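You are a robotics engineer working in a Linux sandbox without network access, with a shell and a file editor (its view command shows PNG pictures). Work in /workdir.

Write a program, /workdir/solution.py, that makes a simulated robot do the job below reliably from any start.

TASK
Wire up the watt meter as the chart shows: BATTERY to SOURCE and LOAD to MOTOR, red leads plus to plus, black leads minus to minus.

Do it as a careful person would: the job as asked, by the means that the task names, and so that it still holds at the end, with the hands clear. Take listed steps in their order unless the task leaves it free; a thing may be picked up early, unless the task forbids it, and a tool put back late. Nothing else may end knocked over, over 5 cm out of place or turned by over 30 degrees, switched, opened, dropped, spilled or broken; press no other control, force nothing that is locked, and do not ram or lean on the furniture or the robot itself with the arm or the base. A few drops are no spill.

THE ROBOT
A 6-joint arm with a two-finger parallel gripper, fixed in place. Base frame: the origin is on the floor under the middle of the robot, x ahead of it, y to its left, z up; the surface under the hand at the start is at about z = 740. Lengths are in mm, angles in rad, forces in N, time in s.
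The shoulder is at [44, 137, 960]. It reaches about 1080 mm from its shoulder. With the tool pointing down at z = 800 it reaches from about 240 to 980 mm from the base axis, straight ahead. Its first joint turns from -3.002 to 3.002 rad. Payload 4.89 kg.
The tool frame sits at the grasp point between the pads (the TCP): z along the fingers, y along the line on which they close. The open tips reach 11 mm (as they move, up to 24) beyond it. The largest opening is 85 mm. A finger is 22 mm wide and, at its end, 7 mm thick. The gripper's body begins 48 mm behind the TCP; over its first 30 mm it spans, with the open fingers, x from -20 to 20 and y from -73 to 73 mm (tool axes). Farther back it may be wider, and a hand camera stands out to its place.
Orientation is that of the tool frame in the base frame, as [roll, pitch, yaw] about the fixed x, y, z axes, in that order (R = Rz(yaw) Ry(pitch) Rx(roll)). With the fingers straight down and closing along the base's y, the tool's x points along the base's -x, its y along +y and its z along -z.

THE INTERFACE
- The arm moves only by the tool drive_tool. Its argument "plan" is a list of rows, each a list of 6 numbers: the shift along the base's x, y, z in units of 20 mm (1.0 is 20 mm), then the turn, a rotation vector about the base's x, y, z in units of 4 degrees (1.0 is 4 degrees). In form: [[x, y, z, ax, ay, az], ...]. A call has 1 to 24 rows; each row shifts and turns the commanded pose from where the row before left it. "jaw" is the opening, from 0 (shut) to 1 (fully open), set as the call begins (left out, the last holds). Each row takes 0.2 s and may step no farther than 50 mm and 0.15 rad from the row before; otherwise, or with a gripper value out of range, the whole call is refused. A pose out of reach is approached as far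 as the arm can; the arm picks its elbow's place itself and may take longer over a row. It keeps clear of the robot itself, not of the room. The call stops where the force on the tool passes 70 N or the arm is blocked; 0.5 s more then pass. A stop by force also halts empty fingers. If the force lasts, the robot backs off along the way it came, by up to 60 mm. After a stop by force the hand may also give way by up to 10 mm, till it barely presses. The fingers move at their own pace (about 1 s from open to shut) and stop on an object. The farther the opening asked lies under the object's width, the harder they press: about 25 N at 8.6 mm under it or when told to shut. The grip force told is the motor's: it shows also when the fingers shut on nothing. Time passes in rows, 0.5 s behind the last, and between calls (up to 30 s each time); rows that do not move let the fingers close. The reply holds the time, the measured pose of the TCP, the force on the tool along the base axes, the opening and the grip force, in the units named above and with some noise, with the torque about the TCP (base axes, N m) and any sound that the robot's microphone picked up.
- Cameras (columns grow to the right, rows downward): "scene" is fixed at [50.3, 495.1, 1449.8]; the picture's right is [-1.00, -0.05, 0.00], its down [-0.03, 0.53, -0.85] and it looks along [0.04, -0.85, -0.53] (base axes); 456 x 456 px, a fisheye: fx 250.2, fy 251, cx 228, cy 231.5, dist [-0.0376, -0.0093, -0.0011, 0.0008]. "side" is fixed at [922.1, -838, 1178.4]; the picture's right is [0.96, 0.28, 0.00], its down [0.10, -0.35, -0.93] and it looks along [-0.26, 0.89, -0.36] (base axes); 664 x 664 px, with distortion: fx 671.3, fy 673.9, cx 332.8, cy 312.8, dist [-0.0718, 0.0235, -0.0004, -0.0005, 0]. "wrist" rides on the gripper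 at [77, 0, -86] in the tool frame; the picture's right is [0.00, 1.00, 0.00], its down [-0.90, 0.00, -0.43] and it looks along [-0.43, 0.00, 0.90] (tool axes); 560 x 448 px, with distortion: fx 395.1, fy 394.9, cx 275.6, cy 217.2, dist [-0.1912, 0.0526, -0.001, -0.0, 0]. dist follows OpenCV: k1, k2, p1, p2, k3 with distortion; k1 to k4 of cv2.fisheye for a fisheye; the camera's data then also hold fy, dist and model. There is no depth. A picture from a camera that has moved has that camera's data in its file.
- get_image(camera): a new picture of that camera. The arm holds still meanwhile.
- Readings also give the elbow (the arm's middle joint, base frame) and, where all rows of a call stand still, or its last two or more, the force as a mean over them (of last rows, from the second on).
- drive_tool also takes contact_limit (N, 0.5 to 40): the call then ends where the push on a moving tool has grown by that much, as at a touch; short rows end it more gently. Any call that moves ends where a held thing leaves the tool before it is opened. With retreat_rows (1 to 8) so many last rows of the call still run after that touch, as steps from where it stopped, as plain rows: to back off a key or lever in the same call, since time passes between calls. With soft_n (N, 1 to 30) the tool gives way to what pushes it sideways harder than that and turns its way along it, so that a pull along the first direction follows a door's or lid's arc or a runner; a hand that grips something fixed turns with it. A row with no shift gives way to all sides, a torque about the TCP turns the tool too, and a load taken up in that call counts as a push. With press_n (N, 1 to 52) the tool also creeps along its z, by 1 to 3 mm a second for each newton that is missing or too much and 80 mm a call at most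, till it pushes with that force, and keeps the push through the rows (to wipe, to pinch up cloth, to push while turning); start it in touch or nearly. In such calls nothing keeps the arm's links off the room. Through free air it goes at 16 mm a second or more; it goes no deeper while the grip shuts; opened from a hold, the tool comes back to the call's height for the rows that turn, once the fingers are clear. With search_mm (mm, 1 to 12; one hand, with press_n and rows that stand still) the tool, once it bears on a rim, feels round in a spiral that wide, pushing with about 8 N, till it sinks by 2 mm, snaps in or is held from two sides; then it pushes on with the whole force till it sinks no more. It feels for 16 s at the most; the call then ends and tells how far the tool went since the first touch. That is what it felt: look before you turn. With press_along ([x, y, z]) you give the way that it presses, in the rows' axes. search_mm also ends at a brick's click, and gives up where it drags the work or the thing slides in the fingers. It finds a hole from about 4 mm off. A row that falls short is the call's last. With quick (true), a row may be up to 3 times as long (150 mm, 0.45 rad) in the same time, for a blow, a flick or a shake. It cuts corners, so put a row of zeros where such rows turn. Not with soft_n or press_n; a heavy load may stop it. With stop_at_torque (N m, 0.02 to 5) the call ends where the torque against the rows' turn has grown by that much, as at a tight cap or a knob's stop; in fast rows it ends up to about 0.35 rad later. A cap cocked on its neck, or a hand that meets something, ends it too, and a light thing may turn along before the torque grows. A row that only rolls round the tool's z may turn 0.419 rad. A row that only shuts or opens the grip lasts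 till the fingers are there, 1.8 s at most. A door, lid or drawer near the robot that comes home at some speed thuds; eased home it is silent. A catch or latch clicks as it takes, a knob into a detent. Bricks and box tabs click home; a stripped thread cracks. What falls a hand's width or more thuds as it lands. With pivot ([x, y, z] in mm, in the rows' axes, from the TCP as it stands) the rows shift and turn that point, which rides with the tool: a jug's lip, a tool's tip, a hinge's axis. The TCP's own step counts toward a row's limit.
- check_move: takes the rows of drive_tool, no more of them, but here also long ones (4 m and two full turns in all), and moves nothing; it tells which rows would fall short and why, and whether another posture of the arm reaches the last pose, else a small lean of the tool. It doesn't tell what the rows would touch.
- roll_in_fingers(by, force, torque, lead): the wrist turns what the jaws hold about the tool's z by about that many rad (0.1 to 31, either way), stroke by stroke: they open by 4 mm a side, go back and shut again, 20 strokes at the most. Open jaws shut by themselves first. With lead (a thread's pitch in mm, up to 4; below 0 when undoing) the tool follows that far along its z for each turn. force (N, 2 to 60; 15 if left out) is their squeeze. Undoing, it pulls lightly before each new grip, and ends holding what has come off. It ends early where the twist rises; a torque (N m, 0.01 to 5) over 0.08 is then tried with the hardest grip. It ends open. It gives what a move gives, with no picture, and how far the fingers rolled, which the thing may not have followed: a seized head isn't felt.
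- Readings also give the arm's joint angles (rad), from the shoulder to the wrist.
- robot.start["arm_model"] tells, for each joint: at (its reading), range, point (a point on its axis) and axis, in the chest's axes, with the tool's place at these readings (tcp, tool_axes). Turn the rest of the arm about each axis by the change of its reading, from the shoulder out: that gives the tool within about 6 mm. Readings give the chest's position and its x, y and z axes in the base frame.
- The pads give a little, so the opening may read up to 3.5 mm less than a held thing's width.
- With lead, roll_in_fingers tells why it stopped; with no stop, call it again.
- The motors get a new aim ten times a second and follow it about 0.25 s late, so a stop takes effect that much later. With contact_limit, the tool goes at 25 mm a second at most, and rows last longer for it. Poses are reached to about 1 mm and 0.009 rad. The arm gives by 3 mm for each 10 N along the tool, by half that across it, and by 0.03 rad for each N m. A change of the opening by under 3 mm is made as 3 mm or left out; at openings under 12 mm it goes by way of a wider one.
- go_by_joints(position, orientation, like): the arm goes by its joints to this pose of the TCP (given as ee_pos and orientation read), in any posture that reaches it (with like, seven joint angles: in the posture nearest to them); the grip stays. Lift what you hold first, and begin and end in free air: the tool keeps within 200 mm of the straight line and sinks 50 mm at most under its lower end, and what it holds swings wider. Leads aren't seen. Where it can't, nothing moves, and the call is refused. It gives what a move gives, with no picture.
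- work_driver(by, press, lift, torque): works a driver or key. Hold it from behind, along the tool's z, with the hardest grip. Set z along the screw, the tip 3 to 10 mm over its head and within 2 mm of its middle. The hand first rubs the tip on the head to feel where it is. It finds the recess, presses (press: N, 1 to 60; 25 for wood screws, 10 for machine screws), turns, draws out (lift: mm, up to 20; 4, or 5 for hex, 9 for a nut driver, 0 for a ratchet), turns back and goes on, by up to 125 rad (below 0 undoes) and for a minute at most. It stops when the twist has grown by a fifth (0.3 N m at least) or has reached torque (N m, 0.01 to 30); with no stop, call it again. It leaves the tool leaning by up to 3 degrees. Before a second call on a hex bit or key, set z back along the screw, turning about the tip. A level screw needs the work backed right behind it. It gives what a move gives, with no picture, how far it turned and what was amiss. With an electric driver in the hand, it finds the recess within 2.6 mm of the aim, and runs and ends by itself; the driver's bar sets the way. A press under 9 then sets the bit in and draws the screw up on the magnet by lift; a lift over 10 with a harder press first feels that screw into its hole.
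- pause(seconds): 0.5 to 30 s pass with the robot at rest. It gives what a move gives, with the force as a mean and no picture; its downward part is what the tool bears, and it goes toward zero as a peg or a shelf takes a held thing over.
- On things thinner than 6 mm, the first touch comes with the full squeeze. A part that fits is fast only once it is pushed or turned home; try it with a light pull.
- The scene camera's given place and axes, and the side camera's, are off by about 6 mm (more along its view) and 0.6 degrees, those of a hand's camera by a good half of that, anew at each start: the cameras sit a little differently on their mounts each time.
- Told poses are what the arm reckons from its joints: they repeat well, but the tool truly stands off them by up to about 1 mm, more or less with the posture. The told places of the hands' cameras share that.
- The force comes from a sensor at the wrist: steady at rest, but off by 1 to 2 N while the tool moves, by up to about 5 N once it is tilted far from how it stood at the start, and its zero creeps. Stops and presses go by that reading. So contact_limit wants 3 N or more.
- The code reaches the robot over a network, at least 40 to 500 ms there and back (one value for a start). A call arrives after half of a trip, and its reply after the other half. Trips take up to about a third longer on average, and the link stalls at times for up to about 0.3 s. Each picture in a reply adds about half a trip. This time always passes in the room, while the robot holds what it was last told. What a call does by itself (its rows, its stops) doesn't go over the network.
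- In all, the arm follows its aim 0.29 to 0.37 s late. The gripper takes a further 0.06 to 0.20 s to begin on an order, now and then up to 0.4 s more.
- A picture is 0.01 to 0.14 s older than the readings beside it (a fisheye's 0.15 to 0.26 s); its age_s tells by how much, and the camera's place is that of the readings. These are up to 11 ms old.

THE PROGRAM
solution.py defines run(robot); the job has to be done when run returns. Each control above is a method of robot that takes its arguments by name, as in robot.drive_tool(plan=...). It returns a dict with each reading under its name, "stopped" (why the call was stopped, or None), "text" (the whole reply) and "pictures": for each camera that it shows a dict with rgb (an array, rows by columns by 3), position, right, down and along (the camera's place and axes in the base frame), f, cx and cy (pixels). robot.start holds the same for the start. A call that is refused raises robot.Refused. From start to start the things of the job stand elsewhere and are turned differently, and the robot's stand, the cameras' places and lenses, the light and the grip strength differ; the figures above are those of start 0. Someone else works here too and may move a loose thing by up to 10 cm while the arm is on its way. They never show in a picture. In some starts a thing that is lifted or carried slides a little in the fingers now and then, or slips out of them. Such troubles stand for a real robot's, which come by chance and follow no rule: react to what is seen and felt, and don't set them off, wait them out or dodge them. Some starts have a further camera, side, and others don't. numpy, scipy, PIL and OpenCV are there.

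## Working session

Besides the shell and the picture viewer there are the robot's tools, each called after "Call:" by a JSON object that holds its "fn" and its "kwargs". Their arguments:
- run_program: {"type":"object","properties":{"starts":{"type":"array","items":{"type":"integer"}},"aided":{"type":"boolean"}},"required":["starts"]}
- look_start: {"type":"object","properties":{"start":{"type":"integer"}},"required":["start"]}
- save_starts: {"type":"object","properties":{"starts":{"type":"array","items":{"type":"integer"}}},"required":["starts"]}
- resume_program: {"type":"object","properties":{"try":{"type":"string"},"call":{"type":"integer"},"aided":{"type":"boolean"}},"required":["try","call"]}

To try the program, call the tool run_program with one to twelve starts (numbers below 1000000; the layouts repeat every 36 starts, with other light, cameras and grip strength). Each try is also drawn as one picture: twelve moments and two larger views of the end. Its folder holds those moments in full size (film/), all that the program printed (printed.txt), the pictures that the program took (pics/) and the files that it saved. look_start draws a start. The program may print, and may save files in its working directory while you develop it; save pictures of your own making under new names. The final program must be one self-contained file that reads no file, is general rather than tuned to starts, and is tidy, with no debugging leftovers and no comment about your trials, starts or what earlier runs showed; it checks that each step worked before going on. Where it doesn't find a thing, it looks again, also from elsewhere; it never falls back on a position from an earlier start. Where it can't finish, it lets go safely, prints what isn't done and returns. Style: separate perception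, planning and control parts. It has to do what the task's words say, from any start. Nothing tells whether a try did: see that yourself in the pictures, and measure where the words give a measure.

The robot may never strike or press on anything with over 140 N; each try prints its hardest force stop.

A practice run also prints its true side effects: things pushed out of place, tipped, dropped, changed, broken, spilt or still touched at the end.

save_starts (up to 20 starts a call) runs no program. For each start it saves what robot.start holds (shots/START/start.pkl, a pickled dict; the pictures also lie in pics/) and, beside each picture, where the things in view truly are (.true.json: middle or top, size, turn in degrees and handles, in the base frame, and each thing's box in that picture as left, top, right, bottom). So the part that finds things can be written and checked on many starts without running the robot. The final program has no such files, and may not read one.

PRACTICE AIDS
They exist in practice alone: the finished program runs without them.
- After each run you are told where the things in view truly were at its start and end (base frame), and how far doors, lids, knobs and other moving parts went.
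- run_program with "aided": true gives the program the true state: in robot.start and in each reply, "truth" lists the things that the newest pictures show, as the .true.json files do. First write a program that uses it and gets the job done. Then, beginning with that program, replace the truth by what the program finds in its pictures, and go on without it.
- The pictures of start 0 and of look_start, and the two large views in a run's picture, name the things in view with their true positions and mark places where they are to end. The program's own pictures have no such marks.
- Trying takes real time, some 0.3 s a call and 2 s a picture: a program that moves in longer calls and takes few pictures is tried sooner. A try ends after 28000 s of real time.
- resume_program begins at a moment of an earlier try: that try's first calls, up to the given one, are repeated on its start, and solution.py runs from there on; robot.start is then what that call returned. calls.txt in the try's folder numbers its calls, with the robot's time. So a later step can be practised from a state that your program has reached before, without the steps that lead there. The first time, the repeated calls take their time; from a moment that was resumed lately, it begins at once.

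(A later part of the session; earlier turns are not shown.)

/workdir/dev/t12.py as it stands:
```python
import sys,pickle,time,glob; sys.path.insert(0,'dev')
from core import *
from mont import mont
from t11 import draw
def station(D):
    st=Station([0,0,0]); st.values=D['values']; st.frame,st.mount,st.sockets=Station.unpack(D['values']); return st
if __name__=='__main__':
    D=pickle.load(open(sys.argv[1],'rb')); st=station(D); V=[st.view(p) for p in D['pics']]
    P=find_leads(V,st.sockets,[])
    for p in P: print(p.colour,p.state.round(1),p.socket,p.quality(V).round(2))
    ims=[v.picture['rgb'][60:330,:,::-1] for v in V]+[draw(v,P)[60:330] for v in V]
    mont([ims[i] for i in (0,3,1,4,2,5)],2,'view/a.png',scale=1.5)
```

Call:
{"fn": "run_program", "kwargs": {"starts": [383,419,455,491,107,143,179,152,188,57,50,69], "aided": true}}

```text
start 383: the program ran to its end; ended at 683 s after 334 calls; force stops 0; side effects: none; picture: runs/032_start383/film.png
truly, at the start (base frame, mm): red test lead middle [555.0, 9.0, 743.0]; red banana plug middle [574.0, 92.0, 746.0], turned -35.0 degrees; red banana plug middle [625.0, 57.0, 746.0], turned -35.0 degrees; black test lead middle [643.0, -31.0, 744.0]; black banana plug middle [680.0, 49.0, 746.0], turned -47.0 degrees; black banana plug middle [722.0, -1.0, 746.0], turned -45.0 degrees; red test lead middle [690.0, -75.0, 745.0]; red banana plug middle [760.0, -27.0, 746.0], turned -78.0 degrees; red banana plug middle [776.0, -87.0, 746.0], turned -78.0 degrees; black test lead middle [802.0, -218.0, 743.0]; black banana plug middle [857.0, -151.0, 746.0], turned -60.0 degrees; black banana plug middle [888.0, -205.0, 746.0], turned -60.0 degrees; leaflet middle [551.0, 494.0,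 873.0], turned -45.0 degrees; copper stator middle [506.0, 258.0, 751.0], turned -45.0 degrees; large motor bell middle [417.0, 177.0, 756.0], turned -45.0 degrees; brass nut middle [332.0, 219.0, 747.0], turned -45.0 degrees
truly, at the end (base frame, mm): red test lead middle [652.0, 39.0, 767.0]; red banana plug middle [656.0, 138.0, 778.0], turned -45.0 degrees; red banana plug middle [749.0, 45.0, 778.0], turned -45.0 degrees; black test lead middle [679.0, 13.0, 764.0]; black banana plug middle [683.0, 112.0, 778.0], turned -45.0 degrees; black banana plug middle [776.0, 18.0, 778.0], turned -46.0 degrees; red test lead middle [807.0, -116.0, 769.0]; red banana plug middle [810.0, -16.0, 778.0], turned -45.0 degrees; red banana plug middle [904.0, -109.0, 778.0], turned -45.0 degrees; black test lead middle [831.0, -140.0, 767.0]; black banana plug middle [837.0, -42.0, 778.0], turned -45.0 degrees; black banana plug middle [931.0, -136.0, 778.0], turned -45.0 degrees; wiring chart middle [922.0, 130.0, 873.0], turned -45.0 degrees; wing rib middle [881.0, -334.0, 758.0], turned -45.0 degrees; wing rib middle [909.0, -353.0, 758.0], turned -45.0 degrees; rib holder middle [909.0, -378.0, 746.0], turned -45.0 degrees
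All four leads are plugged in as the chart shows.

start 419: the program ran to its end; ended at 579 s after 307 calls; force stops 0; side effects: none; picture: runs/032_start419/film.png
truly, at the start (base frame, mm): red test lead middle [555.0, 9.0, 743.0]; red banana plug middle [574.0, 92.0, 746.0], turned -35.0 degrees; red banana plug middle [625.0, 57.0, 746.0], turned -35.0 degrees; black test lead middle [643.0, -31.0, 744.0]; black banana plug middle [680.0, 49.0, 746.0], turned -47.0 degrees; black banana plug middle [722.0, -1.0, 746.0], turned -45.0 degrees; red test lead middle [690.0, -75.0, 745.0]; red banana plug middle [760.0, -27.0, 746.0], turned -78.0 degrees; red banana plug middle [776.0, -87.0, 746.0], turned -78.0 degrees; black test lead middle [802.0, -218.0, 743.0]; black banana plug middle [857.0, -151.0, 746.0], turned -60.0 degrees; black banana plug middle [888.0, -205.0, 746.0], turned -60.0 degrees
truly, at the end (base frame, mm): red test lead middle [652.0, 39.0, 768.0]; red banana plug middle [656.0, 139.0, 778.0], turned -45.0 degrees; red banana plug middle [750.0, 45.0, 778.0], turned -45.0 degrees; black test lead middle [679.0, 12.0, 764.0]; black banana plug middle [683.0, 112.0, 778.0], turned -45.0 degrees; black banana plug middle [776.0, 18.0, 778.0], turned -46.0 degrees; red test lead middle [807.0, -116.0, 769.0]; red banana plug middle [810.0, -16.0, 778.0], turned -45.0 degrees; red banana plug middle [904.0, -109.0, 778.0], turned -45.0 degrees; black test lead middle [831.0, -140.0, 767.0]; black banana plug middle [837.0, -42.0, 778.0], turned -45.0 degrees; black banana plug middle [931.0, -136.0, 778.0], turned -45.0 degrees; wiring chart middle [922.0, 130.0, 873.0], turned -45.0 degrees; wing rib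 middle [881.0, -334.0, 758.0], turned -45.0 degrees; wing rib middle [909.0, -353.0, 758.0], turned -45.0 degrees; rib holder middle [909.0, -378.0, 746.0], turned -45.0 degrees
All four leads are plugged in as the chart shows.

start 455: the program ran to its end; ended at 537 s after 289 calls; force stops 0; side effects: none; picture: runs/032_start455/film.png
truly, at the start (base frame, mm): red test lead middle [555.0, 9.0, 743.0]; red banana plug middle [574.0, 92.0, 746.0], turned -35.0 degrees; red banana plug middle [625.0, 57.0, 746.0], turned -35.0 degrees; black test lead middle [643.0, -31.0, 744.0]; black banana plug middle [680.0, 49.0, 746.0], turned -47.0 degrees; black banana plug middle [722.0, -1.0, 746.0], turned -45.0 degrees; red test lead middle [690.0, -75.0, 745.0]; red banana plug middle [760.0, -27.0, 746.0], turned -78.0 degrees; red banana plug middle [776.0, -87.0, 746.0], turned -78.0 degrees; black test lead middle [802.0, -218.0, 743.0]; black banana plug middle [857.0, -151.0, 746.0], turned -60.0 degrees; black banana plug middle [888.0, -205.0, 746.0], turned -60.0 degrees; large motor bell middle [417.0, 177.0, 756.0], turned -45.0 degrees; copper stator middle [506.0, 258.0, 751.0], turned -45.0 degrees; brass nut middle [332.0, 219.0, 747.0], turned -45.0 degrees; leaflet middle [551.0, 494.0, 873.0], turned -45.0 degrees
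truly, at the end (base frame, mm): red test lead middle [652.0, 39.0, 768.0]; red banana plug middle [656.0, 139.0, 778.0], turned -45.0 degrees; red banana plug middle [750.0, 45.0, 778.0], turned -45.0 degrees; black test lead middle [679.0, 12.0, 765.0]; black banana plug middle [683.0, 112.0, 778.0], turned -45.0 degrees; black banana plug middle [776.0, 18.0, 778.0], turned -46.0 degrees; red test lead middle [807.0, -115.0, 768.0]; red banana plug middle [810.0, -16.0, 778.0], turned -45.0 degrees; red banana plug middle [904.0, -109.0, 778.0], turned -45.0 degrees; black test lead middle [830.0, -140.0, 766.0]; black banana plug middle [837.0, -42.0, 778.0], turned -45.0 degrees; black banana plug middle [930.0, -136.0, 778.0], turned -45.0 degrees; wing rib middle [881.0, -334.0, 758.0], turned -45.0 degrees; wiring chart middle [922.0, 130.0, 873.0], turned -45.0 degrees; wing rib middle [909.0, -353.0, 758.0], turned -45.0 degrees; rib holder middle [909.0, -378.0, 746.0], turned -45.0 degrees
All four leads are plugged in as the chart shows.

start 491: the program ran to its end; ended at 513 s after 296 calls; force stops 0; side effects: none; picture: runs/032_start491/film.png
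truly, at the start (base frame, mm): red test lead middle [555.0, 9.0, 743.0]; red banana plug middle [574.0, 92.0, 746.0], turned -35.0 degrees; red banana plug middle [625.0, 57.0, 746.0], turned -35.0 degrees; black test lead middle [643.0, -31.0, 744.0]; black banana plug middle [680.0, 49.0, 746.0], turned -47.0 degrees; black banana plug middle [722.0, -1.0, 746.0], turned -45.0 degrees; red test lead middle [690.0, -75.0, 745.0]; red banana plug middle [760.0, -27.0, 746.0], turned -78.0 degrees; red banana plug middle [776.0, -87.0, 746.0], turned -78.0 degrees; black test lead middle [802.0, -218.0, 743.0]; black banana plug middle [857.0, -151.0, 746.0], turned -60.0 degrees; black banana plug middle [888.0, -205.0, 746.0], turned -60.0 degrees; large motor bell middle [417.0, 177.0, 756.0], turned -45.0 degrees; brass nut middle [332.0, 219.0, 747.0], turned -45.0 degrees; copper stator middle [506.0, 258.0, 751.0], turned -45.0 degrees
truly, at the end (base frame, mm): red test lead middle [652.0, 39.0, 767.0]; red banana plug middle [656.0, 139.0, 778.0], turned -45.0 degrees; red banana plug middle [749.0, 45.0, 778.0], turned -45.0 degrees; black test lead middle [679.0, 13.0, 764.0]; black banana plug middle [683.0, 112.0, 778.0], turned -45.0 degrees; black banana plug middle [776.0, 18.0, 778.0], turned -46.0 degrees; red test lead middle [807.0, -115.0, 769.0]; red banana plug middle [810.0, -16.0, 778.0], turned -45.0 degrees; red banana plug middle [904.0, -109.0, 778.0], turned -45.0 degrees; black test lead middle [831.0, -140.0, 767.0]; black banana plug middle [837.0, -43.0, 778.0], turned -45.0 degrees; black banana plug middle [930.0, -136.0, 778.0], turned -45.0 degrees; wiring chart middle [922.0, 130.0, 873.0], turned -45.0 degrees; wing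 rib middle [881.0, -334.0, 758.0], turned -45.0 degrees; wing rib middle [909.0, -353.0, 758.0], turned -45.0 degrees; rib holder middle [909.0, -378.0, 746.0], turned -45.0 degrees
All four leads are plugged in as the chart shows.

start 107: the program ran to its end; ended at 656 s after 311 calls; force stops 0; side effects: none; picture: runs/032_start107/film.png
truly, at the start (base frame, mm): red test lead middle [598.0, -92.0, 745.0]; red banana plug middle [628.0, -8.0, 746.0], turned -38.0 degrees; red banana plug middle [669.0, -52.0, 746.0], turned -38.0 degrees; black test lead middle [631.0, -150.0, 744.0]; black banana plug middle [695.0, -102.0, 746.0], turned -77.0 degrees; black banana plug middle [721.0, -154.0, 746.0], turned -74.0 degrees; red test lead middle [773.0, -215.0, 743.0]; red banana plug middle [799.0, -133.0, 746.0], turned -39.0 degrees; red banana plug middle [847.0, -172.0, 746.0], turned -39.0 degrees; black test lead middle [858.0, -326.0, 743.0]; black banana plug middle [892.0, -247.0, 746.0], turned -44.0 degrees; black banana plug middle [936.0, -290.0, 746.0], turned -44.0 degrees
truly, at the end (base frame, mm): red test lead middle [688.0, -67.0, 769.0]; red banana plug middle [692.0, 32.0, 778.0], turned -45.0 degrees; red banana plug middle [785.0, -61.0, 778.0], turned -45.0 degrees; black test lead middle [714.0, -90.0, 761.0]; black banana plug middle [718.0, 6.0, 778.0], turned -45.0 degrees; black banana plug middle [812.0, -88.0, 778.0], turned -45.0 degrees; red test lead middle [842.0, -221.0, 767.0]; red banana plug middle [846.0, -122.0, 778.0], turned -45.0 degrees; red banana plug middle [939.0, -215.0, 778.0], turned -45.0 degrees; black test lead middle [866.0, -246.0, 768.0]; black banana plug middle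 [873.0, -149.0, 778.0], turned -45.0 degrees; black banana plug middle [966.0, -242.0, 778.0], turned -45.0 degrees; wing rib middle [917.0, -440.0, 758.0], turned -45.0 degrees; wiring chart middle [956.0, 26.0, 873.0], turned -46.0 degrees; wing rib middle [945.0, -459.0, 758.0], turned -45.0 degrees; rib holder middle [944.0, -484.0, 746.0], turned -45.0 degrees
All four leads are plugged in as the chart shows.

start 143: the program ran to its end; ended at 583 s after 308 calls; force stops 0; side effects: none; picture: runs/032_start143/film.png
truly, at the start (base frame, mm): red test lead middle [598.0, -92.0, 745.0]; red banana plug middle [628.0, -8.0, 746.0], turned -38.0 degrees; red banana plug middle [669.0, -52.0, 746.0], turned -38.0 degrees; black test lead middle [631.0, -150.0, 744.0]; black banana plug middle [695.0, -102.0, 746.0], turned -77.0 degrees; black banana plug middle [721.0, -154.0, 746.0], turned -74.0 degrees; red test lead middle [773.0, -215.0, 743.0]; red banana plug middle [799.0, -133.0, 746.0], turned -39.0 degrees; red banana plug middle [847.0, -172.0, 746.0], turned -39.0 degrees; black test lead middle [858.0, -326.0, 743.0]; black banana plug middle [892.0, -247.0, 746.0], turned -44.0 degrees; black banana plug middle [936.0, -290.0, 746.0], turned -44.0 degrees
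truly, at the end (base frame, mm): red test lead middle [688.0, -67.0, 768.0]; red banana plug middle [692.0, 33.0, 778.0], turned -45.0 degrees; red banana plug middle [785.0, -61.0, 778.0], turned -45.0 degrees; black test lead middle [714.0, -90.0, 761.0]; black banana plug middle [718.0, 6.0, 778.0], turned -45.0 degrees; black banana plug middle [812.0, -88.0, 778.0], turned -45.0 degrees; red test lead middle [842.0, -221.0, 767.0]; red banana plug middle [846.0, -122.0, 778.0], turned -45.0 degrees; red banana plug middle [939.0, -215.0, 778.0], turned -45.0 degrees; black test lead middle [866.0, -246.0, 768.0]; black banana plug middle [873.0, -149.0, 778.0], turned -45.0 degrees; black banana plug middle [966.0, -242.0, 778.0], turned -45.0 degrees; wiring chart middle [956.0, 26.0, 873.0], turned -46.0 degrees; wing rib middle [917.0, -440.0, 758.0], turned -45.0 degrees; wing rib middle [945.0, -459.0, 758.0], turned -45.0 degrees; rib holder middle [944.0, -484.0, 746.0], turned -45.0 degrees
All four leads are plugged in as the chart shows.

start 179: the program ran to its end; ended at 580 s after 306 calls; force stops 0; side effects: none; picture: runs/032_start179/film.png
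truly, at the start (base frame, mm): red test lead middle [598.0, -92.0, 745.0]; red banana plug middle [628.0, -8.0, 746.0], turned -38.0 degrees; red banana plug middle [669.0, -52.0, 746.0], turned -38.0 degrees; black test lead middle [631.0, -150.0, 744.0]; black banana plug middle [695.0, -102.0, 746.0], turned -77.0 degrees; black banana plug middle [721.0, -154.0, 746.0], turned -74.0 degrees; red test lead middle [773.0, -215.0, 743.0]; red banana plug middle [799.0, -133.0, 746.0], turned -39.0 degrees; red banana plug middle [847.0, -172.0, 746.0], turned -39.0 degrees; black test lead middle [858.0, -326.0, 743.0]; black banana plug middle [892.0, -247.0, 746.0], turned -44.0 degrees; black banana plug middle [936.0, -290.0, 746.0], turned -44.0 degrees; large motor bell middle [453.0, 71.0, 756.0], turned -45.0 degrees; copper stator middle [541.0, 152.0, 751.0], turned -45.0 degrees; brass nut middle [368.0, 113.0, 747.0], turned -45.0 degrees; wiring chart middle [956.0, 26.0, 873.0], turned -46.0 degrees
truly, at the end (base frame, mm): red test lead middle [687.0, -67.0, 768.0]; red banana plug middle [692.0, 32.0, 778.0], turned -45.0 degrees; red banana plug middle [785.0, -61.0, 778.0], turned -45.0 degrees; black test lead middle [712.0, -91.0, 766.0]; black banana plug middle [718.0, 6.0, 778.0], turned -45.0 degrees; black banana plug middle [812.0, -88.0, 778.0], turned -45.0 degrees; red test lead middle [842.0, -221.0, 767.0]; red banana plug middle [846.0, -122.0, 778.0], turned -45.0 degrees; red banana plug middle [939.0, -215.0, 778.0], turned -45.0 degrees; black test lead middle [866.0, -246.0, 768.0]; black banana plug middle [873.0, -149.0, 778.0], turned -45.0 degrees; black banana plug middle [966.0, -242.0, 778.0], turned -45.0 degrees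; wing rib middle [917.0, -440.0, 758.0], turned -45.0 degrees; wiring chart middle [956.0, 26.0, 873.0], turned -46.0 degrees; wing rib middle [945.0, -459.0, 758.0], turned -45.0 degrees; rib holder middle [944.0, -484.0, 746.0], turned -45.0 degrees
All four leads are plugged in as the chart shows.

start 152: the program ran to its end; ended at 620 s after 312 calls; force stops 0; side effects: none; picture: runs/032_start152/film.png
truly, at the start (base frame, mm): red test lead middle [628.0, -114.0, 744.0]; red banana plug middle [610.0, -30.0, 746.0], turned -9.0 degrees; red banana plug middle [672.0, -39.0, 746.0], turned -10.0 degrees; black test lead middle [647.0, -155.0, 743.0]; black banana plug middle [712.0, -98.0, 746.0], turned -70.0 degrees; black banana plug middle [734.0, -157.0, 746.0], turned -70.0 degrees; red test lead middle [772.0, -285.0, 743.0]; red banana plug middle [795.0, -202.0, 746.0], turned -37.0 degrees; red banana plug middle [845.0, -239.0, 746.0], turned -37.0 degrees; black test lead middle [868.0, -360.0, 743.0]; black banana plug middle [888.0, -276.0, 746.0], turned -34.0 degrees; black banana plug middle [939.0, -310.0, 746.0], turned -34.0 degrees; leaflet middle [586.0, 388.0, 873.0], turned -45.0 degrees; copper stator middle [541.0, 152.0, 751.0], turned -45.0 degrees; large motor bell middle [453.0, 71.0, 756.0], turned -45.0 degrees; brass nut middle [368.0, 113.0, 747.0], turned -45.0 degrees
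truly, at the end (base frame, mm): red test lead middle [687.0, -67.0, 768.0]; red banana plug middle [692.0, 33.0, 778.0], turned -45.0 degrees; red banana plug middle [785.0, -61.0, 778.0], turned -45.0 degrees; black test lead middle [713.0, -92.0, 765.0]; black banana plug middle [719.0, 5.0, 778.0], turned -44.0 degrees; black banana plug middle [812.0, -88.0, 778.0], turned -45.0 degrees; red test lead middle [842.0, -221.0, 768.0]; red banana plug middle [846.0, -122.0, 778.0], turned -45.0 degrees; red banana plug middle [939.0, -215.0, 778.0], turned -45.0 degrees; black test lead middle [866.0, -246.0, 767.0]; black banana plug middle [873.0, -149.0, 778.0], turned -45.0 degrees; black banana plug middle [966.0, -242.0, 778.0], turned -45.0 degrees; wing rib middle [917.0, -440.0, 758.0], turned -45.0 degrees; wiring chart middle [957.0, 24.0, 873.0], turned -45.0 degrees; wing rib middle [945.0, -459.0, 758.0], turned -45.0 degrees; rib holder middle [944.0, -484.0, 746.0], turned -45.0 degrees
All four leads are plugged in as the chart shows.

start 188: the program ran to its end; ended at 546 s after 309 calls; force stops 0; side effects: none; picture: runs/032_start188/film.png
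truly, at the start (base frame, mm): red test lead middle [628.0, -114.0, 744.0]; red banana plug middle [610.0, -30.0, 746.0], turned -9.0 degrees; red banana plug middle [672.0, -39.0, 746.0], turned -10.0 degrees; black test lead middle [647.0, -155.0, 743.0]; black banana plug middle [712.0, -98.0, 746.0], turned -70.0 degrees; black banana plug middle [734.0, -157.0, 746.0], turned -70.0 degrees; red test lead middle [772.0, -285.0, 743.0]; red banana plug middle [795.0, -202.0, 746.0], turned -37.0 degrees; red banana plug middle [845.0, -239.0, 746.0], turned -37.0 degrees; black test lead middle [868.0, -360.0, 743.0]; black banana plug middle [888.0, -276.0, 746.0], turned -34.0 degrees; black banana plug middle [939.0, -310.0, 746.0], turned -34.0 degrees; large motor bell middle [453.0, 71.0, 756.0], turned -45.0 degrees; copper stator middle [541.0, 152.0, 751.0], turned -45.0 degrees; brass nut middle [368.0, 113.0, 747.0], turned -45.0 degrees; wiring chart middle [957.0, 24.0, 873.0], turned -45.0 degrees
truly, at the end (base frame, mm): red test lead middle [688.0, -67.0, 768.0]; red banana plug middle [692.0, 32.0, 778.0], turned -45.0 degrees; red banana plug middle [785.0, -61.0, 778.0], turned -45.0 degrees; black test lead middle [714.0, -90.0, 761.0]; black banana plug middle [718.0, 6.0, 778.0], turned -45.0 degrees; black banana plug middle [812.0, -88.0, 778.0], turned -45.0 degrees; red test lead middle [842.0, -221.0, 769.0]; red banana plug middle [846.0, -122.0, 778.0], turned -45.0 degrees; red banana plug middle [939.0, -215.0, 778.0], turned -45.0 degrees; black test lead middle [866.0, -246.0, 766.0]; black banana plug middle [873.0, -149.0, 778.0], turned -45.0 degrees; black banana plug middle [966.0, -242.0, 778.0], turned -45.0 degrees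; large motor bell middle [453.0, 71.0, 756.0], turned -45.0 degrees; copper stator middle [541.0, 152.0, 751.0], turned -45.0 degrees; wiring chart middle [957.0, 24.0, 873.0], turned -45.0 degrees; brass nut middle [368.0, 113.0, 747.0], turned -45.0 degrees
All four leads are plugged in as the chart shows.

start 57: the program ran to its end; ended at 534 s after 277 calls; force stops 0; side effects: none; picture: runs/032_start57/film.png
truly, at the start (base frame, mm): red test lead middle [442.0, 275.0, 743.0]; red banana plug middle [409.0, 354.0, 746.0], turned 1.0 degrees; red banana plug middle [471.0, 356.0, 746.0], turned 1.0 degrees; black test lead middle [543.0, 296.0, 744.0]; black banana plug middle [526.0, 381.0, 746.0], turned -10.0 degrees; black banana plug middle [588.0, 370.0, 746.0], turned -11.0 degrees; red test lead middle [612.0, 326.0, 743.0]; red banana plug middle [636.0, 409.0, 746.0], turned -38.0 degrees; red banana plug middle [685.0, 371.0, 746.0], turned -38.0 degrees; black test lead middle [782.0, 302.0, 743.0]; black banana plug middle [771.0, 387.0, 746.0], turned -14.0 degrees; black banana plug middle [831.0, 372.0, 746.0], turned -14.0 degrees; leaflet middle [90.0, 639.0, 873.0], turned 0.0 degrees; copper stator middle [225.0, 440.0, 751.0], turned 0.0 degrees; large motor bell middle [220.0, 320.0, 756.0], turned 0.0 degrees; brass nut middle [130.0, 290.0, 747.0], turned 0.0 degrees
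truly, at the end (base frame, mm): red test lead middle [484.0, 389.0, 769.0]; red banana plug middle [416.0, 462.0, 778.0], turned 0.0 degrees; red banana plug middle [548.0, 462.0, 778.0], turned 0.0 degrees; black test lead middle [518.0, 388.0, 767.0]; black banana plug middle [454.0, 462.0, 778.0], turned 0.0 degrees; black banana plug middle [586.0, 462.0, 778.0], turned 0.0 degrees; red test lead middle [702.0, 388.0, 769.0]; red banana plug middle [634.0, 462.0, 778.0], turned 0.0 degrees; red banana plug middle [766.0, 462.0, 778.0], turned 0.0 degrees; black test lead middle [736.0, 388.0, 767.0]; black banana plug middle [672.0, 462.0, 778.0], turned 0.0 degrees; black banana plug middle [804.0, 462.0, 778.0], turned 0.0 degrees; wiring chart middle [610.0, 643.0, 873.0], turned 0.0 degrees; wing rib middle [909.0, 287.0, 758.0], turned 0.0 degrees; wing rib middle [943.0, 293.0, 758.0], turned 0.0 degrees; rib holder middle [960.0, 275.0, 746.0], turned 0.0 degrees
All four leads are plugged in as the chart shows.

start 50: the program ran to its end; ended at 521 s after 296 calls; force stops 0; side effects: none; picture: runs/032_start50/film.png
truly, at the start (base frame, mm): red test lead middle [622.0, -183.0, 743.0]; red banana plug middle [657.0, -105.0, 746.0], turned -46.0 degrees; red banana plug middle [701.0, -149.0, 746.0], turned -46.0 degrees; black test lead middle [643.0, -94.0, 743.0]; black banana plug middle [692.0, -22.0, 746.0], turned -55.0 degrees; black banana plug middle [727.0, -73.0, 746.0], turned -55.0 degrees; red test lead middle [758.0, -293.0, 743.0]; red banana plug middle [788.0, -212.0, 746.0], turned -42.0 degrees; red banana plug middle [834.0, -254.0, 746.0], turned -42.0 degrees; black test lead middle [875.0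, -324.0, 743.0]; black banana plug middle [923.0, -252.0, 746.0], turned -54.0 degrees; black banana plug middle [959.0, -303.0, 746.0], turned -54.0 degrees; large motor bell middle [453.0, 71.0, 756.0], turned -45.0 degrees; brass nut middle [368.0, 113.0, 747.0], turned -45.0 degrees; copper stator middle [541.0, 152.0, 751.0], turned -45.0 degrees; burnt stator middle [304.0, 191.0, 751.0], turned -45.0 degrees
truly, at the end (base frame, mm): red test lead middle [691.0, -69.0, 768.0]; red banana plug middle [692.0, 32.0, 778.0], turned -45.0 degrees; red banana plug middle [785.0, -61.0, 778.0], turned -45.0 degrees; black test lead middle [709.0, -83.0, 767.0]; black banana plug middle [718.0, 6.0, 778.0], turned -45.0 degrees; black banana plug middle [812.0, -88.0, 778.0], turned -45.0 degrees; red test lead middle [841.0, -221.0, 769.0]; red banana plug middle [846.0, -122.0, 778.0], turned -45.0 degrees; red banana plug middle [939.0, -215.0, 778.0], turned -45.0 degrees; black test lead middle [866.0, -246.0, 767.0]; black banana plug middle [873.0, -149.0, 778.0], turned -45.0 degrees; black banana plug middle [966.0, -242.0, 778.0], turned -45.0 degrees; large motor bell middle [453.0, 71.0, 756.0], turned -45.0 degrees; copper stator middle [541.0, 152.0, 751.0], turned -45.0 degrees; wiring chart middle [957.0, 24.0, 873.0], turned -45.0 degrees; brass nut middle [368.0, 113.0, 747.0], turned -45.0 degrees
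All four leads are plugged in as the chart shows.

start 69: the program ran to its end; ended at 597 s after 299 calls; force stops 0; side effects: none; picture: runs/032_start69/film.png
truly, at the start (base frame, mm): red test lead middle [509.0, 227.0, 743.0]; red banana plug middle [494.0, 312.0, 746.0], turned -11.0 degrees; red banana plug middle [554.0, 300.0, 746.0], turned -11.0 degrees; black test lead middle [586.0, 307.0, 747.0]; black banana plug middle [555.0, 384.0, 746.0], turned 4.0 degrees; black banana plug middle [617.0, 388.0, 746.0], turned 4.0 degrees; red test lead middle [617.0, 315.0, 743.0]; red banana plug middle [586.0, 395.0, 746.0], turned 0.0 degrees; red banana plug middle [648.0, 395.0, 746.0], turned 0.0 degrees; black test lead middle [748.0, 320.0, 743.0]; black banana plug middle [708.0, 396.0, 746.0], turned 7.0 degrees; black banana plug middle [769.0, 404.0, 746.0], turned 7.0 degrees; wing rib middle [859.0, 287.0, 758.0], turned 0.0 degrees; wing rib middle [893.0, 293.0, 758.0], turned 0.0 degrees; rib holder middle [910.0, 275.0, 746.0], turned 0.0 degrees
truly, at the end (base frame, mm): red test lead middle [440.0, 391.0, 768.0]; red banana plug middle [366.0, 462.0, 778.0], turned 0.0 degrees; red banana plug middle [498.0, 462.0, 778.0], turned 0.0 degrees; black test lead middle [462.0, 390.0, 767.0]; black banana plug middle [404.0, 462.0, 778.0], turned 0.0 degrees; black banana plug middle [536.0, 462.0, 778.0], turned -1.0 degrees; red test lead middle [652.0, 389.0, 767.0]; red banana plug middle [584.0, 462.0, 778.0], turned 0.0 degrees; red banana plug middle [716.0, 462.0, 778.0], turned 0.0 degrees; black test lead middle [686.0, 388.0, 768.0]; black banana plug middle [622.0, 462.0, 778.0], turned 0.0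 degrees; black banana plug middle [754.0, 462.0, 778.0], turned 0.0 degrees; large motor bell middle [170.0, 320.0, 756.0], turned 0.0 degrees; copper stator middle [175.0, 440.0, 751.0], turned 0.0 degrees; wiring chart middle [560.0, 643.0, 873.0], turned 0.0 degrees; brass nut middle [80.0, 290.0, 747.0], turned 0.0 degrees
All four leads are plugged in as the chart shows.
```

```bash
cd /workdir && python3 dev/ev.py 032; for s in 383 419 455 491 107 143 179 152; do echo "== $s"; grep "^STEP" runs/032_start$s/log.txt | sed 's/STEP //; s/(.*) cost/cost/; s/ call.*//' | cut -c1-130; done
```

```text
032_start50 PAIRS OK depth 16.9..17.1 | steps 9 minroom -3.9 covered 1 | grip 43 presnap [13, 15, 15, 15, 14, 16, 19, 15] maxF 22.9 wig 3 drags 1 looks 9 | short 0
032_start57 PAIRS OK depth 18.9..19.0 | steps 8 minroom 1.2 covered 2 | grip 34 presnap [14, 14, 15, 15, 14, 17, 15, 19] maxF 24.6 wig 6 drags 0 looks 9 | short 0
032_start69 PAIRS OK depth 16.7..17.0 | steps 9 minroom 3.4 covered 1 | grip 43 presnap [13, 9, 13, 16, 14, 13, 12, 13] maxF 25.1 wig 0 drags 1 looks 10 | short 0
032_start107 PAIRS OK depth 17.8..18.2 | steps 10 minroom 4.0 covered 2 | grip 35 presnap [20, 14, 13, 14, 14, 15, 12, 14] maxF 22.6 wig 3 drags 2 looks 8 | short 0
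032_start143 PAIRS OK depth 19.1..20.0 | steps 10 minroom 3.1 covered 2 | grip 24 presnap [21, 14, 15, 14, 9, 14, 13, 14] maxF 22.7 wig 3 drags 2 looks 8 | short 0
032_start152 PAIRS OK depth 17.5..18.3 | steps 10 minroom 10.3 covered 3 | grip 26 presnap [15, 13, 15, 13, 18, 10, 12, 13] maxF 22.6 wig 3 drags 2 looks 8 | short 0
032_start179 PAIRS OK depth 17.3..17.8 | steps 10 minroom 7.5 covered 2 | grip 32 presnap [12, 11, 12, 12, 12, 16, 15, 14] maxF 22.3 wig 0 drags 2 looks 8 | short 0
032_start188 PAIRS OK depth 18.5..18.9 | steps 10 minroom 10.5 covered 3 | grip 31 presnap [15, 14, 14, 14, 14, 16, 15, 12] maxF 22.8 wig 0 drags 2 looks 8 | short 0
032_start383 PAIRS OK depth 16.3..17.2 | steps 10 minroom 1.0 covered 1 | grip 28 presnap [17, 11, 12, 14, 12, 13, 7, 14] maxF 22.1 wig 18 drags 1 looks 8 | short 0
       ## MOTOR +: the plug hasn't snapped in
032_start419 PAIRS OK depth 19.1..19.9 | steps 9 minroom 1.9 covered 1 | grip 39 presnap [10, 14, 11, 14, 14, 14, 13, 13] maxF 22.9 wig 0 drags 1 looks 11 | short 0
032_start455 PAIRS OK depth 17.0..18.1 | steps 9 minroom 1.6 covered 1 | grip 31 presnap [16, 13, 13, 13, 13, 14, 15, 14] maxF 19.9 wig 0 drags 1 looks 9 | short 0
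032_start491 PAIRS OK depth 16.2..16.9 | steps 9 minroom 1.6 covered 1 | grip 31 presnap [18, 16, 15, 15, 13, 13, 13, 14] maxF 24.3 wig 3 drags 1 looks 9 | short 0
== 383
b[-48.5 -67.3   7.2  -0.4  -4.4] -> SOURCE - cost -42.1 room 4.8 covered False
b[-113.1  -59.     6.2   22.5   -1.2] -> BATTERY - cost -44.1 room 24.7 covered False
r[-13.1 -57.2   6.5 -50.1  -2.5] -> DRAG [ -37.8 -103.3   -0. ] cost -15.4 room 6.6 covered True
b[150.7 -78.2   6.5 -15.    0. ] -> LOAD - cost 2.3 room 33.7 covered False
b[191.4 -98.5   7.8 -58.8  -1.9] -> MOTOR - cost -8.0 room 58.5 covered False
r[ -24.3 -173.6    6.5  -26.8   -1.2] -> MOTOR + cost 5.0 room 46.2 covered False
r[156.  -20.   38.    0.   -0.6]MOTOR + -> MOTOR + cost -8.7 room 14.9 covered False
r[  14.8 -148.5    7.8   87.6   -1.9] -> LOAD + cost -8.0 room 37.9 covered False
r[-156.9  -94.7    7.2   10.1   -1.9] -> SOURCE + cost 10.9 room 1.0 covered False
r[-192.8 -108.4    8.2   64.9   -1.2] -> BATTERY + cost -8.0 room 22.3 covered False
== 419
b[-48.5 -67.5   6.8   0.2  -3.8] -> SOURCE - cost -42.0 room 4.9 covered False
b[-107.7  -66.4    6.    22.5   -0.6] -> BATTERY - cost -8.0 room 26.6 covered False
r[-14.7 -59.1   6.2 -49.5  -2.5] -> DRAG [ -36.7 -103.7   -0. ] cost -15.4 room 10.2 covered True
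b[151.7 -78.    3.5 -15.    0. ] -> LOAD - cost 2.3 room 33.3 covered False
b[191.6 -98.5   5.2 -58.8  -1.2] -> MOTOR - cost -8.0 room 53.9 covered False
r[ -22.7 -176.7    6.8  -25.5   -1.2] -> MOTOR + cost 5.1 room 48.3 covered False
r[  20.1 -144.     7.5   83.4    1.2] -> LOAD + cost -8.0 room 28.8 covered False
r[-157.2  -94.5    5.5   10.8   -1.9] -> SOURCE + cost 8.4 room 1.9 covered False
r[-192.2 -108.9    6.    64.9   -1.2] -> BATTERY + cost -8.0 room 22.1 covered False
== 455
b[-48.9 -67.8   7.2  -0.4  -4.4] -> SOURCE - cost -42.0 room 4.8 covered False
b[-113.4  -59.6    6.2   21.8   -0.6] -> BATTERY - cost -44.1 room 25.3 covered False
r[-13.  -55.2   6.5 -50.1  -1.9] -> DRAG [ -37.8 -103.3   -0. ] cost -15.2 room 2.9 covered True
b[150.7 -78.5   5.5 -15.    0. ] -> LOAD - cost 2.3 room 33.1 covered False
b[192.8 -98.    4.8 -58.8  -1.2] -> MOTOR - cost -8.0 room 54.4 covered False
r[ -25.3 -174.7    5.8  -27.4   -1.2] -> MOTOR + cost 5.1 room 45.7 covered False
r[  13.2 -145.9    7.2   86.5   -2.5] -> LOAD + cost -8.0 room 37.1 covered False
r[-157.4  -94.8    6.5   10.8   -1.9] -> SOURCE + cost 9.0 room 1.6 covered False
r[-192.9 -109.2    7.5   64.9   -1.9] -> BATTERY + cost -8.0 room 23.0 covered False
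== 491
b[-48.9 -68.1   6.8  -0.4  -5. ] -> SOURCE - cost -42.0 room 4.2 covered False
b[-113.5  -59.5    5.8   23.1   -1.2] -> BATTERY - cost -44.0 room 24.8 covered False
r[-12.3 -54.4   5.5 -50.8   1.2] -> DRAG [ -39.  -102.9   -0. ] cost -11.3 room 1.6 covered True
b[150.9 -78.2   4.5 -15.8  -2.5] -> LOAD - cost 2.3 room 34.4 covered False
b[191.9 -98.6   4.8 -58.8  -2.5] -> MOTOR - cost -8.0 room 57.5 covered False
r[ -27.9 -175.8    5.5  -27.4   -1.9] -> MOTOR + cost 5.1 room 45.5 covered False
r[  13.  -147.8    7.5   87.1   -1.2] -> LOAD + cost -8.0 room 37.7 covered False
r[-157.7  -94.8    5.    10.1   -1.2] -> SOURCE + cost 8.7 room 1.7 covered False
r[-194.2 -108.4    7.5   64.9   -3.1] -> BATTERY + cost -8.0 room 23.5 covered False
== 107
b[ -99.4 -107.     6.2  -31.6   -2.5] -> BATTERY - cost -43.4 room 18.1 covered False
b[ -42.3 -120.5    6.5  -60.6   -1.9] -> SOURCE - cost -8.0 room 29.8 covered False
r[ 61.8 -49.9   5.8   5.9  -1.2] -> MOTOR + cost 3.4 room 34.1 covered False
r[ 39.  -82.6   6.2  46.5  -3.1] -> LOAD + cost -8.0 room 53.4 covered False
b[145.3 -71.3   5.5   0.4  -0.6] -> DRAG [  0.5 -80.   -0. ] cost 17.9 room 10.6 covered True
b[ 143.9 -149.5    5.8    0.9   -1.2] -> LOAD - cost 3.8 room 29.1 covered False
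b[ 185.8 -119.4    7.   -67.4   -0.6] -> MOTOR - cost -8.0 room 16.9 covered False
r[-139.4  -65.5    6.5   38.5   -1.9] -> DRAG [34.6  5.2 -0. ] cost 19.6 room 4.0 covered True
r[-108.   -61.9    7.2   37.9   -1.9] -> SOURCE + cost 2.5 room 13.2 covered False
r[-178.2 -106.5    6.5   60.    -1.9] -> BATTERY + cost -8.0 room 12.2 covered False
== 143
b[ -99.8 -107.2    6.5  -31.6   -2.5] -> BATTERY - cost -43.4 room 18.3 covered False
b[ -42.9 -121.     6.   -60.6   -0.6] -> SOURCE - cost -8.0 room 30.0 covered False
r[ 61.4 -50.4   6.    5.9  -1.2] -> MOTOR + cost 3.4 room 34.0 covered False
r[ 38.3 -86.7   5.5  48.9   0. ] -> LOAD + cost -8.0 room 52.0 covered False
b[145.1 -71.6   5.2   0.4   0. ] -> DRAG [  0.5 -80.   -0. ] cost 17.9 room 9.7 covered True
b[ 143.  -151.4    5.5    2.1    1.2] -> LOAD - cost 3.8 room 30.6 covered False
b[ 186.9 -120.6    4.5  -68.    -1.2] -> MOTOR - cost -8.0 room 17.4 covered False
r[-140.   -66.3    7.2   39.1   -1.2] -> DRAG [34.6  5.6 -0. ] cost 19.7 room 3.1 covered True
r[-106.4  -60.5    6.2   36.    -1.9] -> SOURCE + cost 2.4 room 16.4 covered False
r[-176.4 -109.9    6.    60.    -0.6] -> BATTERY + cost -8.0 room 11.7 covered False
== 179
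b[ -99.  -106.9    6.8  -31.6   -1.2] -> BATTERY - cost -43.3 room 18.3 covered False
b[ -42.2 -120.6    5.2  -60.6   -0.6] -> SOURCE - cost -8.0 room 29.2 covered False
r[ 61.5 -49.6   4.8   5.9   0. ] -> MOTOR + cost 3.4 room 34.0 covered False
r[ 39.7 -85.9   5.   49.5   1.2] -> LOAD + cost -8.0 room 51.5 covered False
b[145.3 -70.6   4.8   0.4  -1.9] -> DRAG [  0.5 -80.   -0. ] cost 17.9 room 9.0 covered True
b[ 147.1 -149.     4.2   -0.2    2.5] -> LOAD - cost 3.7 room 25.0 covered False
b[ 184.6 -119.8    8.8  -67.4   -2.5] -> MOTOR - cost -8.0 room 20.2 covered False
r[-138.7  -62.9    6.5   44.     0. ] -> DRAG [34.   8.5 -0. ] cost 21.3 room 15.2 covered True
r[-108.9  -58.2    6.2   42.8   -2.5] -> SOURCE + cost 2.5 room 13.9 covered False
r[-172.6 -110.9    6.2   60.    -0.6] -> BATTERY + cost -8.0 room 7.5 covered False
== 152
b[163.6 -94.1   5.8  10.8  -0.6] -> LOAD - cost 4.6 room 29.5 covered False
b[191.5 -94.5   1.5 -55.1   3.8] -> MOTOR - cost -8.0 room 38.2 covered False
b[-89.4 -92.3   5.8 -24.9  -1.2] -> BATTERY - cost -44.1 room 21.8 covered False
b[ -32.3 -114.3    6.2  -58.8   -1.2] -> SOURCE - cost -41.7 room 55.9 covered False
r[107.  -98.9   6.    8.2  -1.2] -> DRAG [  7.9 -54.4  -0. ] cost 17.2 room 10.3 covered True
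r[ 120.4 -150.2    5.2    1.5   -1.9] -> MOTOR + cost 7.8 room 22.1 covered True
r[  55.1 -132.6    6.8   69.8   -2.5] -> LOAD + cost -8.0 room 13.7 covered False
r[-152.8  -69.3    6.5   57.5   -1.2] -> DRAG [ 50.8 -97.6  -0. ] cost 23.1 room 10.3 covered True
r[ -66.5 -139.4    6.    27.4    0. ] -> SOURCE + cost 4.2 room 18.4 covered False
r[-150.2 -173.     8.    92.6    1.2] -> BATTERY + cost -8.0 room 35.5 covered False
```

```bash
cd /workdir && awk '/-> MOTOR \+/{c++} c>=1&&c<=2' runs/032_start383/log.txt | grep -v "plan cpu" | cut -c1-170 | sed -n 1,100p; grep "^STEP" runs/032_start50/log.txt | cut -c1-140
```

```text
STEP r[ -24.3 -173.6    6.5  -26.8   -1.2] -> MOTOR + (33, 24, 0, 0.0) cost 5.0 room 46.2 covered False call 169
   c170 t 354.2 [ -30.4 -187.2   90.6] F [0.6 1.2 0.7] w 23.5 0.1 {'jaw': 0.2823529411764706}  
   c172 t 356.2 [ -31.6 -186.9   79.8] F [0.4 1.9 0.6] w 23.5 0.0   
   c173 t 359.4 [ -28.5 -178.3   35.5] F [0.4 1.1 0.6] w 23.5 0.1 {'contact_limit': 5}  
   c174 t 362.7 [ -26.6 -178.5   25.3] F [-0.2  1.8  1.6] w 24.0 0.2 {'contact_limit': 3} stopped in row 11: F changed by as much as was asked; the commanded pose now lie
   c175 t 364.3 [ -26.6 -178.5   25.6] F [0.9 1.8 2.3] w 11.9 27.8 {'jaw': 0.0}  
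   c176 t 365.8 [ -27.  -178.3   27.8] F [0.1 2.1 0.5] w 11.9 28.0 {'contact_limit': 8}  
   c178 t 369.5 [ -27.2 -178.5   80.4] F [1.2 1.8 0.9] w 11.9 27.9 {'contact_limit': 8}  
   c179 t 378.7 [156.  -94.6  78.3] F [0.4 1.2 0.5] w 11.9 27.6 {'contact_limit': 8}  
   c180 t 380.8 [156.1 -94.8  57.6] F [0.7 1.  1.2] w 11.9 28.1 {'contact_limit': 8}  
   held 5 tip [  0.8  36.7 -18.5] expected [ -0.   36.7 -19.7] angles [-0.6  1.7]
   c182 t 384.8 [155.7 -44.1  56.4] F [0.3 1.8 0.4] w 11.9 27.7 {'contact_limit': 8}  
   c183 t 388.6 [154.9 -31.1  56.4] F [ 2.3 -4.1  2. ] w 11.9 28.4 {'contact_limit': 12}  
   c184 t 390.1 [155.1 -28.6  56.7] F [ 3.5 -2.7  1.3] w 11.9 28.3   
   c185 t 391.5 [155.2 -27.1  56.9] F [ 2.9 -5.2  2.5] w 11.9 27.7   
   c186 t 392.9 [155.2 -27.   57. ] F [ 1.8 -9.4  4.2] w 11.9 27.7   
   c187 t 394.4 [155.3 -26.5  57.2] F [ -0.3 -14.1   4.8] w 11.9 27.9   
   c188 t 395.8 [155.3 -25.2  57.7] F [ -1.  -17.1   5. ] w 11.9 28.1   
   WIGGLE
   c189 t 397.4 [155.3 -25.8  57.5] F [ -1.  -15.    6.6] w 11.9 27.7   
   WIGGLE
   c190 t 399.7 [155.2 -21.6  59.1] F [ -0.1 -10.8   3.8] w 11.9 27.9   
   WIGGLE
   c191 t 401.3 [155.2 -22.6  58.6] F [ -0.4 -11.7   5.9] w 11.9 27.9   
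   WIGGLE
   c192 t 402.8 [155.7 -22.6  58.7] F [ -0.8 -11.5   5.9] w 11.9 27.3   
   WIGGLE
   c193 t 404.6 [154.9 -22.4  58.7] F [ 1.5 -9.1  5.4] w 11.9 27.9   
   WIGGLE
   c194 t 406.1 [154.9 -22.3  58.8] F [ 0.5 -9.1  5.2] w 11.9 27.5   
   c195 t 407.5 [154.9 -22.2  58.8] F [ -0.9 -14.4   5.3] w 11.9 27.0   
   c196 t 408.9 [155.1 -22.2  58.7] F [ -1.9 -19.2   6. ] w 11.9 28.0   
   c197 t 410.4 [155.1 -20.4  59.4] F [ -2.2 -20.7   7.6] w 11.9 28.0   
   c198 t 411.8 [155.3 -19.2  59.6] F [ -2.8 -22.1   8.8] w 11.6 28.1   
   c199 t 413.3 [155.4 -16.8  60.2] F [ -3.4 -21.6   8.9] w 11.6 27.6   
   WIGGLE
   c200 t 414.9 [155.5 -17.3  60.6] F [ -3.1 -20.6  12.4] w 11.6 27.6   
   WIGGLE
   c201 t 417.1 [155.2 -14.   60.7] F [ -1.9 -17.7   8.9] w 11.1 27.5   
   WIGGLE
   c202 t 418.8 [155.5 -15.1  60.7] F [ -2.1 -17.4  10.1] w 11.1 27.8   
   WIGGLE
   c203 t 420.2 [155.6 -15.2  60.7] F [ -2.4 -16.7   9.4] w 11.1 28.1   
   WIGGLE
   c204 t 422.1 [155.1 -15.3  60.8] F [ -0.  -16.8   8.9] w 11.1 27.6   
   WIGGLE
   c205 t 423.5 [155.5 -15.2  60.8] F [ -2.1 -16.8  10.4] w 11.1 28.6   
   c206 t 424.8 [155.4 -15.6  60.9] F [ 1.1 -5.2  9.2] w 11.1 28.1   
## MOTOR +: the plug hasn't snapped in
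   c207 t 427.2 [155.4 -15.6  61.2] F [0.5 2.2 1.4] w 21.9 0.0 {'jaw': 0.25882352941176473}  
SURVEY 7 call 214 cpu 2.6 8 plugs; seated [('M+', 11.0, 0.76), ('B-', 16.2, 0.68), ('S-', 16.3, 0.77), ('L-', 16.7, 0.79), ('M-', 16.3, 0.76)] unpaired 0
STEP r[156.  -20.   38.    0.   -0.6]MOTOR + -> MOTOR + (33.0, 20, 0.0, 0) cost -8.7 room 14.9 covered False call 215
   c216 t 448.4 [155.8 -36.6 122.2] F [0.8 1.9 1. ] w 20.0 0.1 {'jaw': 0.23529411764705882}  
   c217 t 449.8 [155.9 -33.8 111.6] F [1.1 1.7 0.6] w 20.0 0.1   
   c218 t 452.8 [156.  -27.1  67.5] F [1.  2.  2.2] w 20.0 0.1 {'contact_limit': 5}  
   c219 t 456.1 [156.1 -26.2  57.1] F [0.1 2.  1.2] w 20.0 0.1 {'contact_limit': 3}  
   c220 t 457.7 [155.6 -26.4  56.9] F [-2.7  1.4  0.9] w 11.9 27.8 {'jaw': 0.0}  
   c221 t 459.1 [155.5 -26.3  57.1] F [-2.7 -3.4  1.4] w 11.9 27.8   
   c222 t 460.6 [155.6 -26.1  57.3] F [-3.1 -8.1  1.8] w 11.9 27.9   
   c223 t 462.0 [155.7 -25.3  57.2] F [ -3.5 -11.6   2.2] w 11.9 27.6   
   c224 t 463.4 [155.4 -21.1  57. ] F [-2.4 -6.4  1.1] w 11.9 27.5   snap
   c225 t 464.9 [155.4 -20.9  57.2] F [ -3.2 -11.4   1.5] w 11.9 27.6   
   c226 t 466.3 [155.4 -20.7  57.2] F [ -5.4 -17.5   3.5] w 11.9 27.7   
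   c227 t 467.6 [155.5 -20.9  57. ] F [-4.  -5.2  3. ] w 11.9 27.8   
## MOTOR +: done
   c228 t 469.4 [155.5 -20.9  57.1] F [0.8 1.3 1.1] w 21.9 0.1 {'jaw': 0.25882352941176473}  
SURVEY 8 call 235 cpu 2.6 8 plugs; seated [('M+', 16.3, 0.73), ('B-', 16.2, 0.67), ('S-', 16.3, 0.78), ('L-', 16.7, 0.79), ('M-', 16.5, 0.75)] unpaired 0
STEP r[  14.8 -148.5    7.8   87.6   -1.9] -> LOAD + (33, 24, 0, 0.0) cost -8.0 room 37.9 covered False call 236
   c237 t 491.5 [  28.7 -148.7   91.5] F [0.2 1.1 1.7] w 24.3 0.0 {'jaw': 0.2823529411764706}  
   c239 t 493.5 [  28.6 -148.5   79.9] F [0.6 0.8 1.7] w 24.3 0.1   
   c240 t 496.6 [  21.4 -148.8   35.9] F [0.7 0.4 1.5] w 24.3 0.0 {'contact_limit': 5}  
   c241 t 499.9 [  18.7 -148.5   24.7] F [0.8 1.1 1.6] w 24.3 0.1 {'contact_limit': 3} stopped in row 11: F changed by as much as was asked; the commanded pose now lies o
   c242 t 501.6 [  18.7 -148.4   25.1] F [0.9 1.3 2.8] w 11.6 27.7 {'jaw': 0.0}  
   c243 t 503.0 [  18.8 -148.7   28.1] F [0.5 0.8 1.6] w 11.6 27.5 {'contact_limit': 8}  
   c245 t 506.7 [  18.3 -148.8   78.5] F [1.  1.6 0.9] w 11.6 27.8 {'contact_limit': 8}  
   c246 t 510.5 [ 24.  -93.4  78.9] F [0.8 2.5 0.9] w 11.6 27.6 {'contact_limit': 8}  
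   c247 t 512.6 [ 24.  -94.5  56.9] F [0.9 1.8 1. ] w 11.6 27.4 {'contact_limit': 8}  
   held 6 tip [  0.2  36.2 -18.6] expected [ -0.   35.7 -19. ] angles [0.6 1.3]
   c249 t 516.6 [ 24.7 -42.7  56.2] F [1.  1.3 0.8] w 11.6 27.9 {'contact_limit': 8}  
   c250 t 520.3 [ 23.8 -30.3  57.1] F [-1.1 -4.6 -0.6] w 11.6 28.4 {'contact_limit': 12}  
   c251 t 521.7 [ 23.7 -27.3  56.9] F [-0.6 -0.8 -0.7] w 11.6 27.6   
   c252 t 523.2 [ 23.6 -26.2  57.1] F [-1.3 -4.3  0.1] w 11.6 27.6   
   c253 t 524.6 [ 23.7 -25.4  57.2] F [-2.1 -7.6  0.5] w 11.6 27.9   
   c254 t 526.0 [ 23.7 -24.7  57.3] F [ -3.  -10.5   1.1] w 11.6 28.2   
   c255 t 527.5 [ 24.  -23.9  57.4] F [ -3.6 -13.    1.3] w 11.6 27.9   
   c256 t 528.9 [ 23.7 -19.9  57.3] F [-2.7 -8.8 -0.4] w 11.6 28.0   snap
   c257 t 530.4 [ 23.7 -19.8  57.4] F [ -3.8 -14.8   0.6] w 11.6 28.3   
   c258 t 531.8 [ 23.7 -19.8  57.5] F [ -3.9 -17.9   0.7] w 11.6 27.9   
   c259 t 533.0 [ 23.6 -19.9  57.2] F [-1.3 -4.  -1.3] w 11.6 28.2   
## LOAD +: done
   c260 t 534.9 [ 23.6 -20.   57.3] F [0.4 1.7 0.8] w 21.6 0.1 {'jaw': 0.25882352941176473}  
SURVEY 9 call 267 cpu 2.6 8 plugs; seated [('L+', 16.0, 0.7), ('M+', 16.3, 0.74), ('B-', 16.2, 0.68), ('S-', 16.5, 0.76), ('L-', 16.5, 0.77), ('M-', 16.3, 0.76)] unpaired
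STEP r[-156.9  -94.7    7.2   10.1   -1.9] -> SOURCE + (37, 24, -3, 0.0) cost 10.9 room 1.0 covered False call 268
   c269 t 555.0 [-156.2 -113.1   92.2] F [0.4 1.1 1.7] w 24.3 0.1 {'jaw': 0.2823529411764706}  
   c271 t 557.0 [-157.3 -113.    79.5] F [0.2 1.8 1.5] w 24.3 0.1   
   c272 t 560.0 [-158.6 -105.    35.5] F [1.  2.  1.2] w 24.3 0.1 {'contact_limit': 5}  
   c273 t 563.2 [-158.1 -103.8   25. ] F [0.1 1.8 1.6] w 24.3 0.3 {'contact_limit': 3} stopped in row 11: F changed by as much as was asked; the commanded pose now lies o
   c274 t 564.9 [-158.  -103.8   25.4] F [0.6 1.7 1.9] w 11.9 26.8 {'jaw': 0.0}  
   c275 t 566.3 [-158.3 -104.4   28. ] F [0.1 1.6 0.7] w 11.9 28.0 {'contact_limit': 8}  
   c277 t 570.0 [-158.4 -104.4   79.7] F [-0.4  2.1  1.7] w 11.9 27.8 {'contact_limit': 8}  
STEP r[ -59.1 -137.6    5.8   -0.2   -1.9] -> SOURCE + (33, 24, 0, 0.0) cost 3.4 room 25.9 covered False call 21
STEP r[-144.5 -121.9    6.    59.4   -1.9] -> BATTERY + (33, 24, 0, 0.0) cost -8.0 room 7.9 covered False call 51
STEP b[169.4 -53.3   6.   -9.5  -0.6] -> LOAD - (33, 24, 0, 0.0) cost 3.6 room 33.7 covered False call 82
STEP b[185.6 -89.9   6.5 -51.4  -2.5] -> MOTOR - (33, 24, 0, 0.0) cost -8.0 room 50.7 covered False call 114
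STEP b[-156.4  -54.4    6.8  -10.1   -5. ] -> BATTERY - (33, 24, 3, 0.0) cost 3.2 room 2.8 covered False call 146
STEP b[-85.9 -56.5   5.5 -16.9  -0.6] -> SOURCE - (30, 24, -3, 0.0) cost 14.6 room -3.9 covered False call 178
STEP r[ 109.9 -116.8    5.     2.8   -0.6] -> DRAG [  1.7 -35.   -0. ] (75, 20, 0.0, 0.0) cost 17.0 room 30.4 covered False call 210
STEP r[ 113.8 -149.     5.5   -4.6   -1.2] -> MOTOR + (33, 24, 0, 0.0) cost 7.8 room 22.8 covered True call 226
STEP r[  48.8 -122.8    7.    66.8    1.2] -> LOAD + (33, 24, 0, 0.0) cost -8.0 room 11.9 covered False call 265
```

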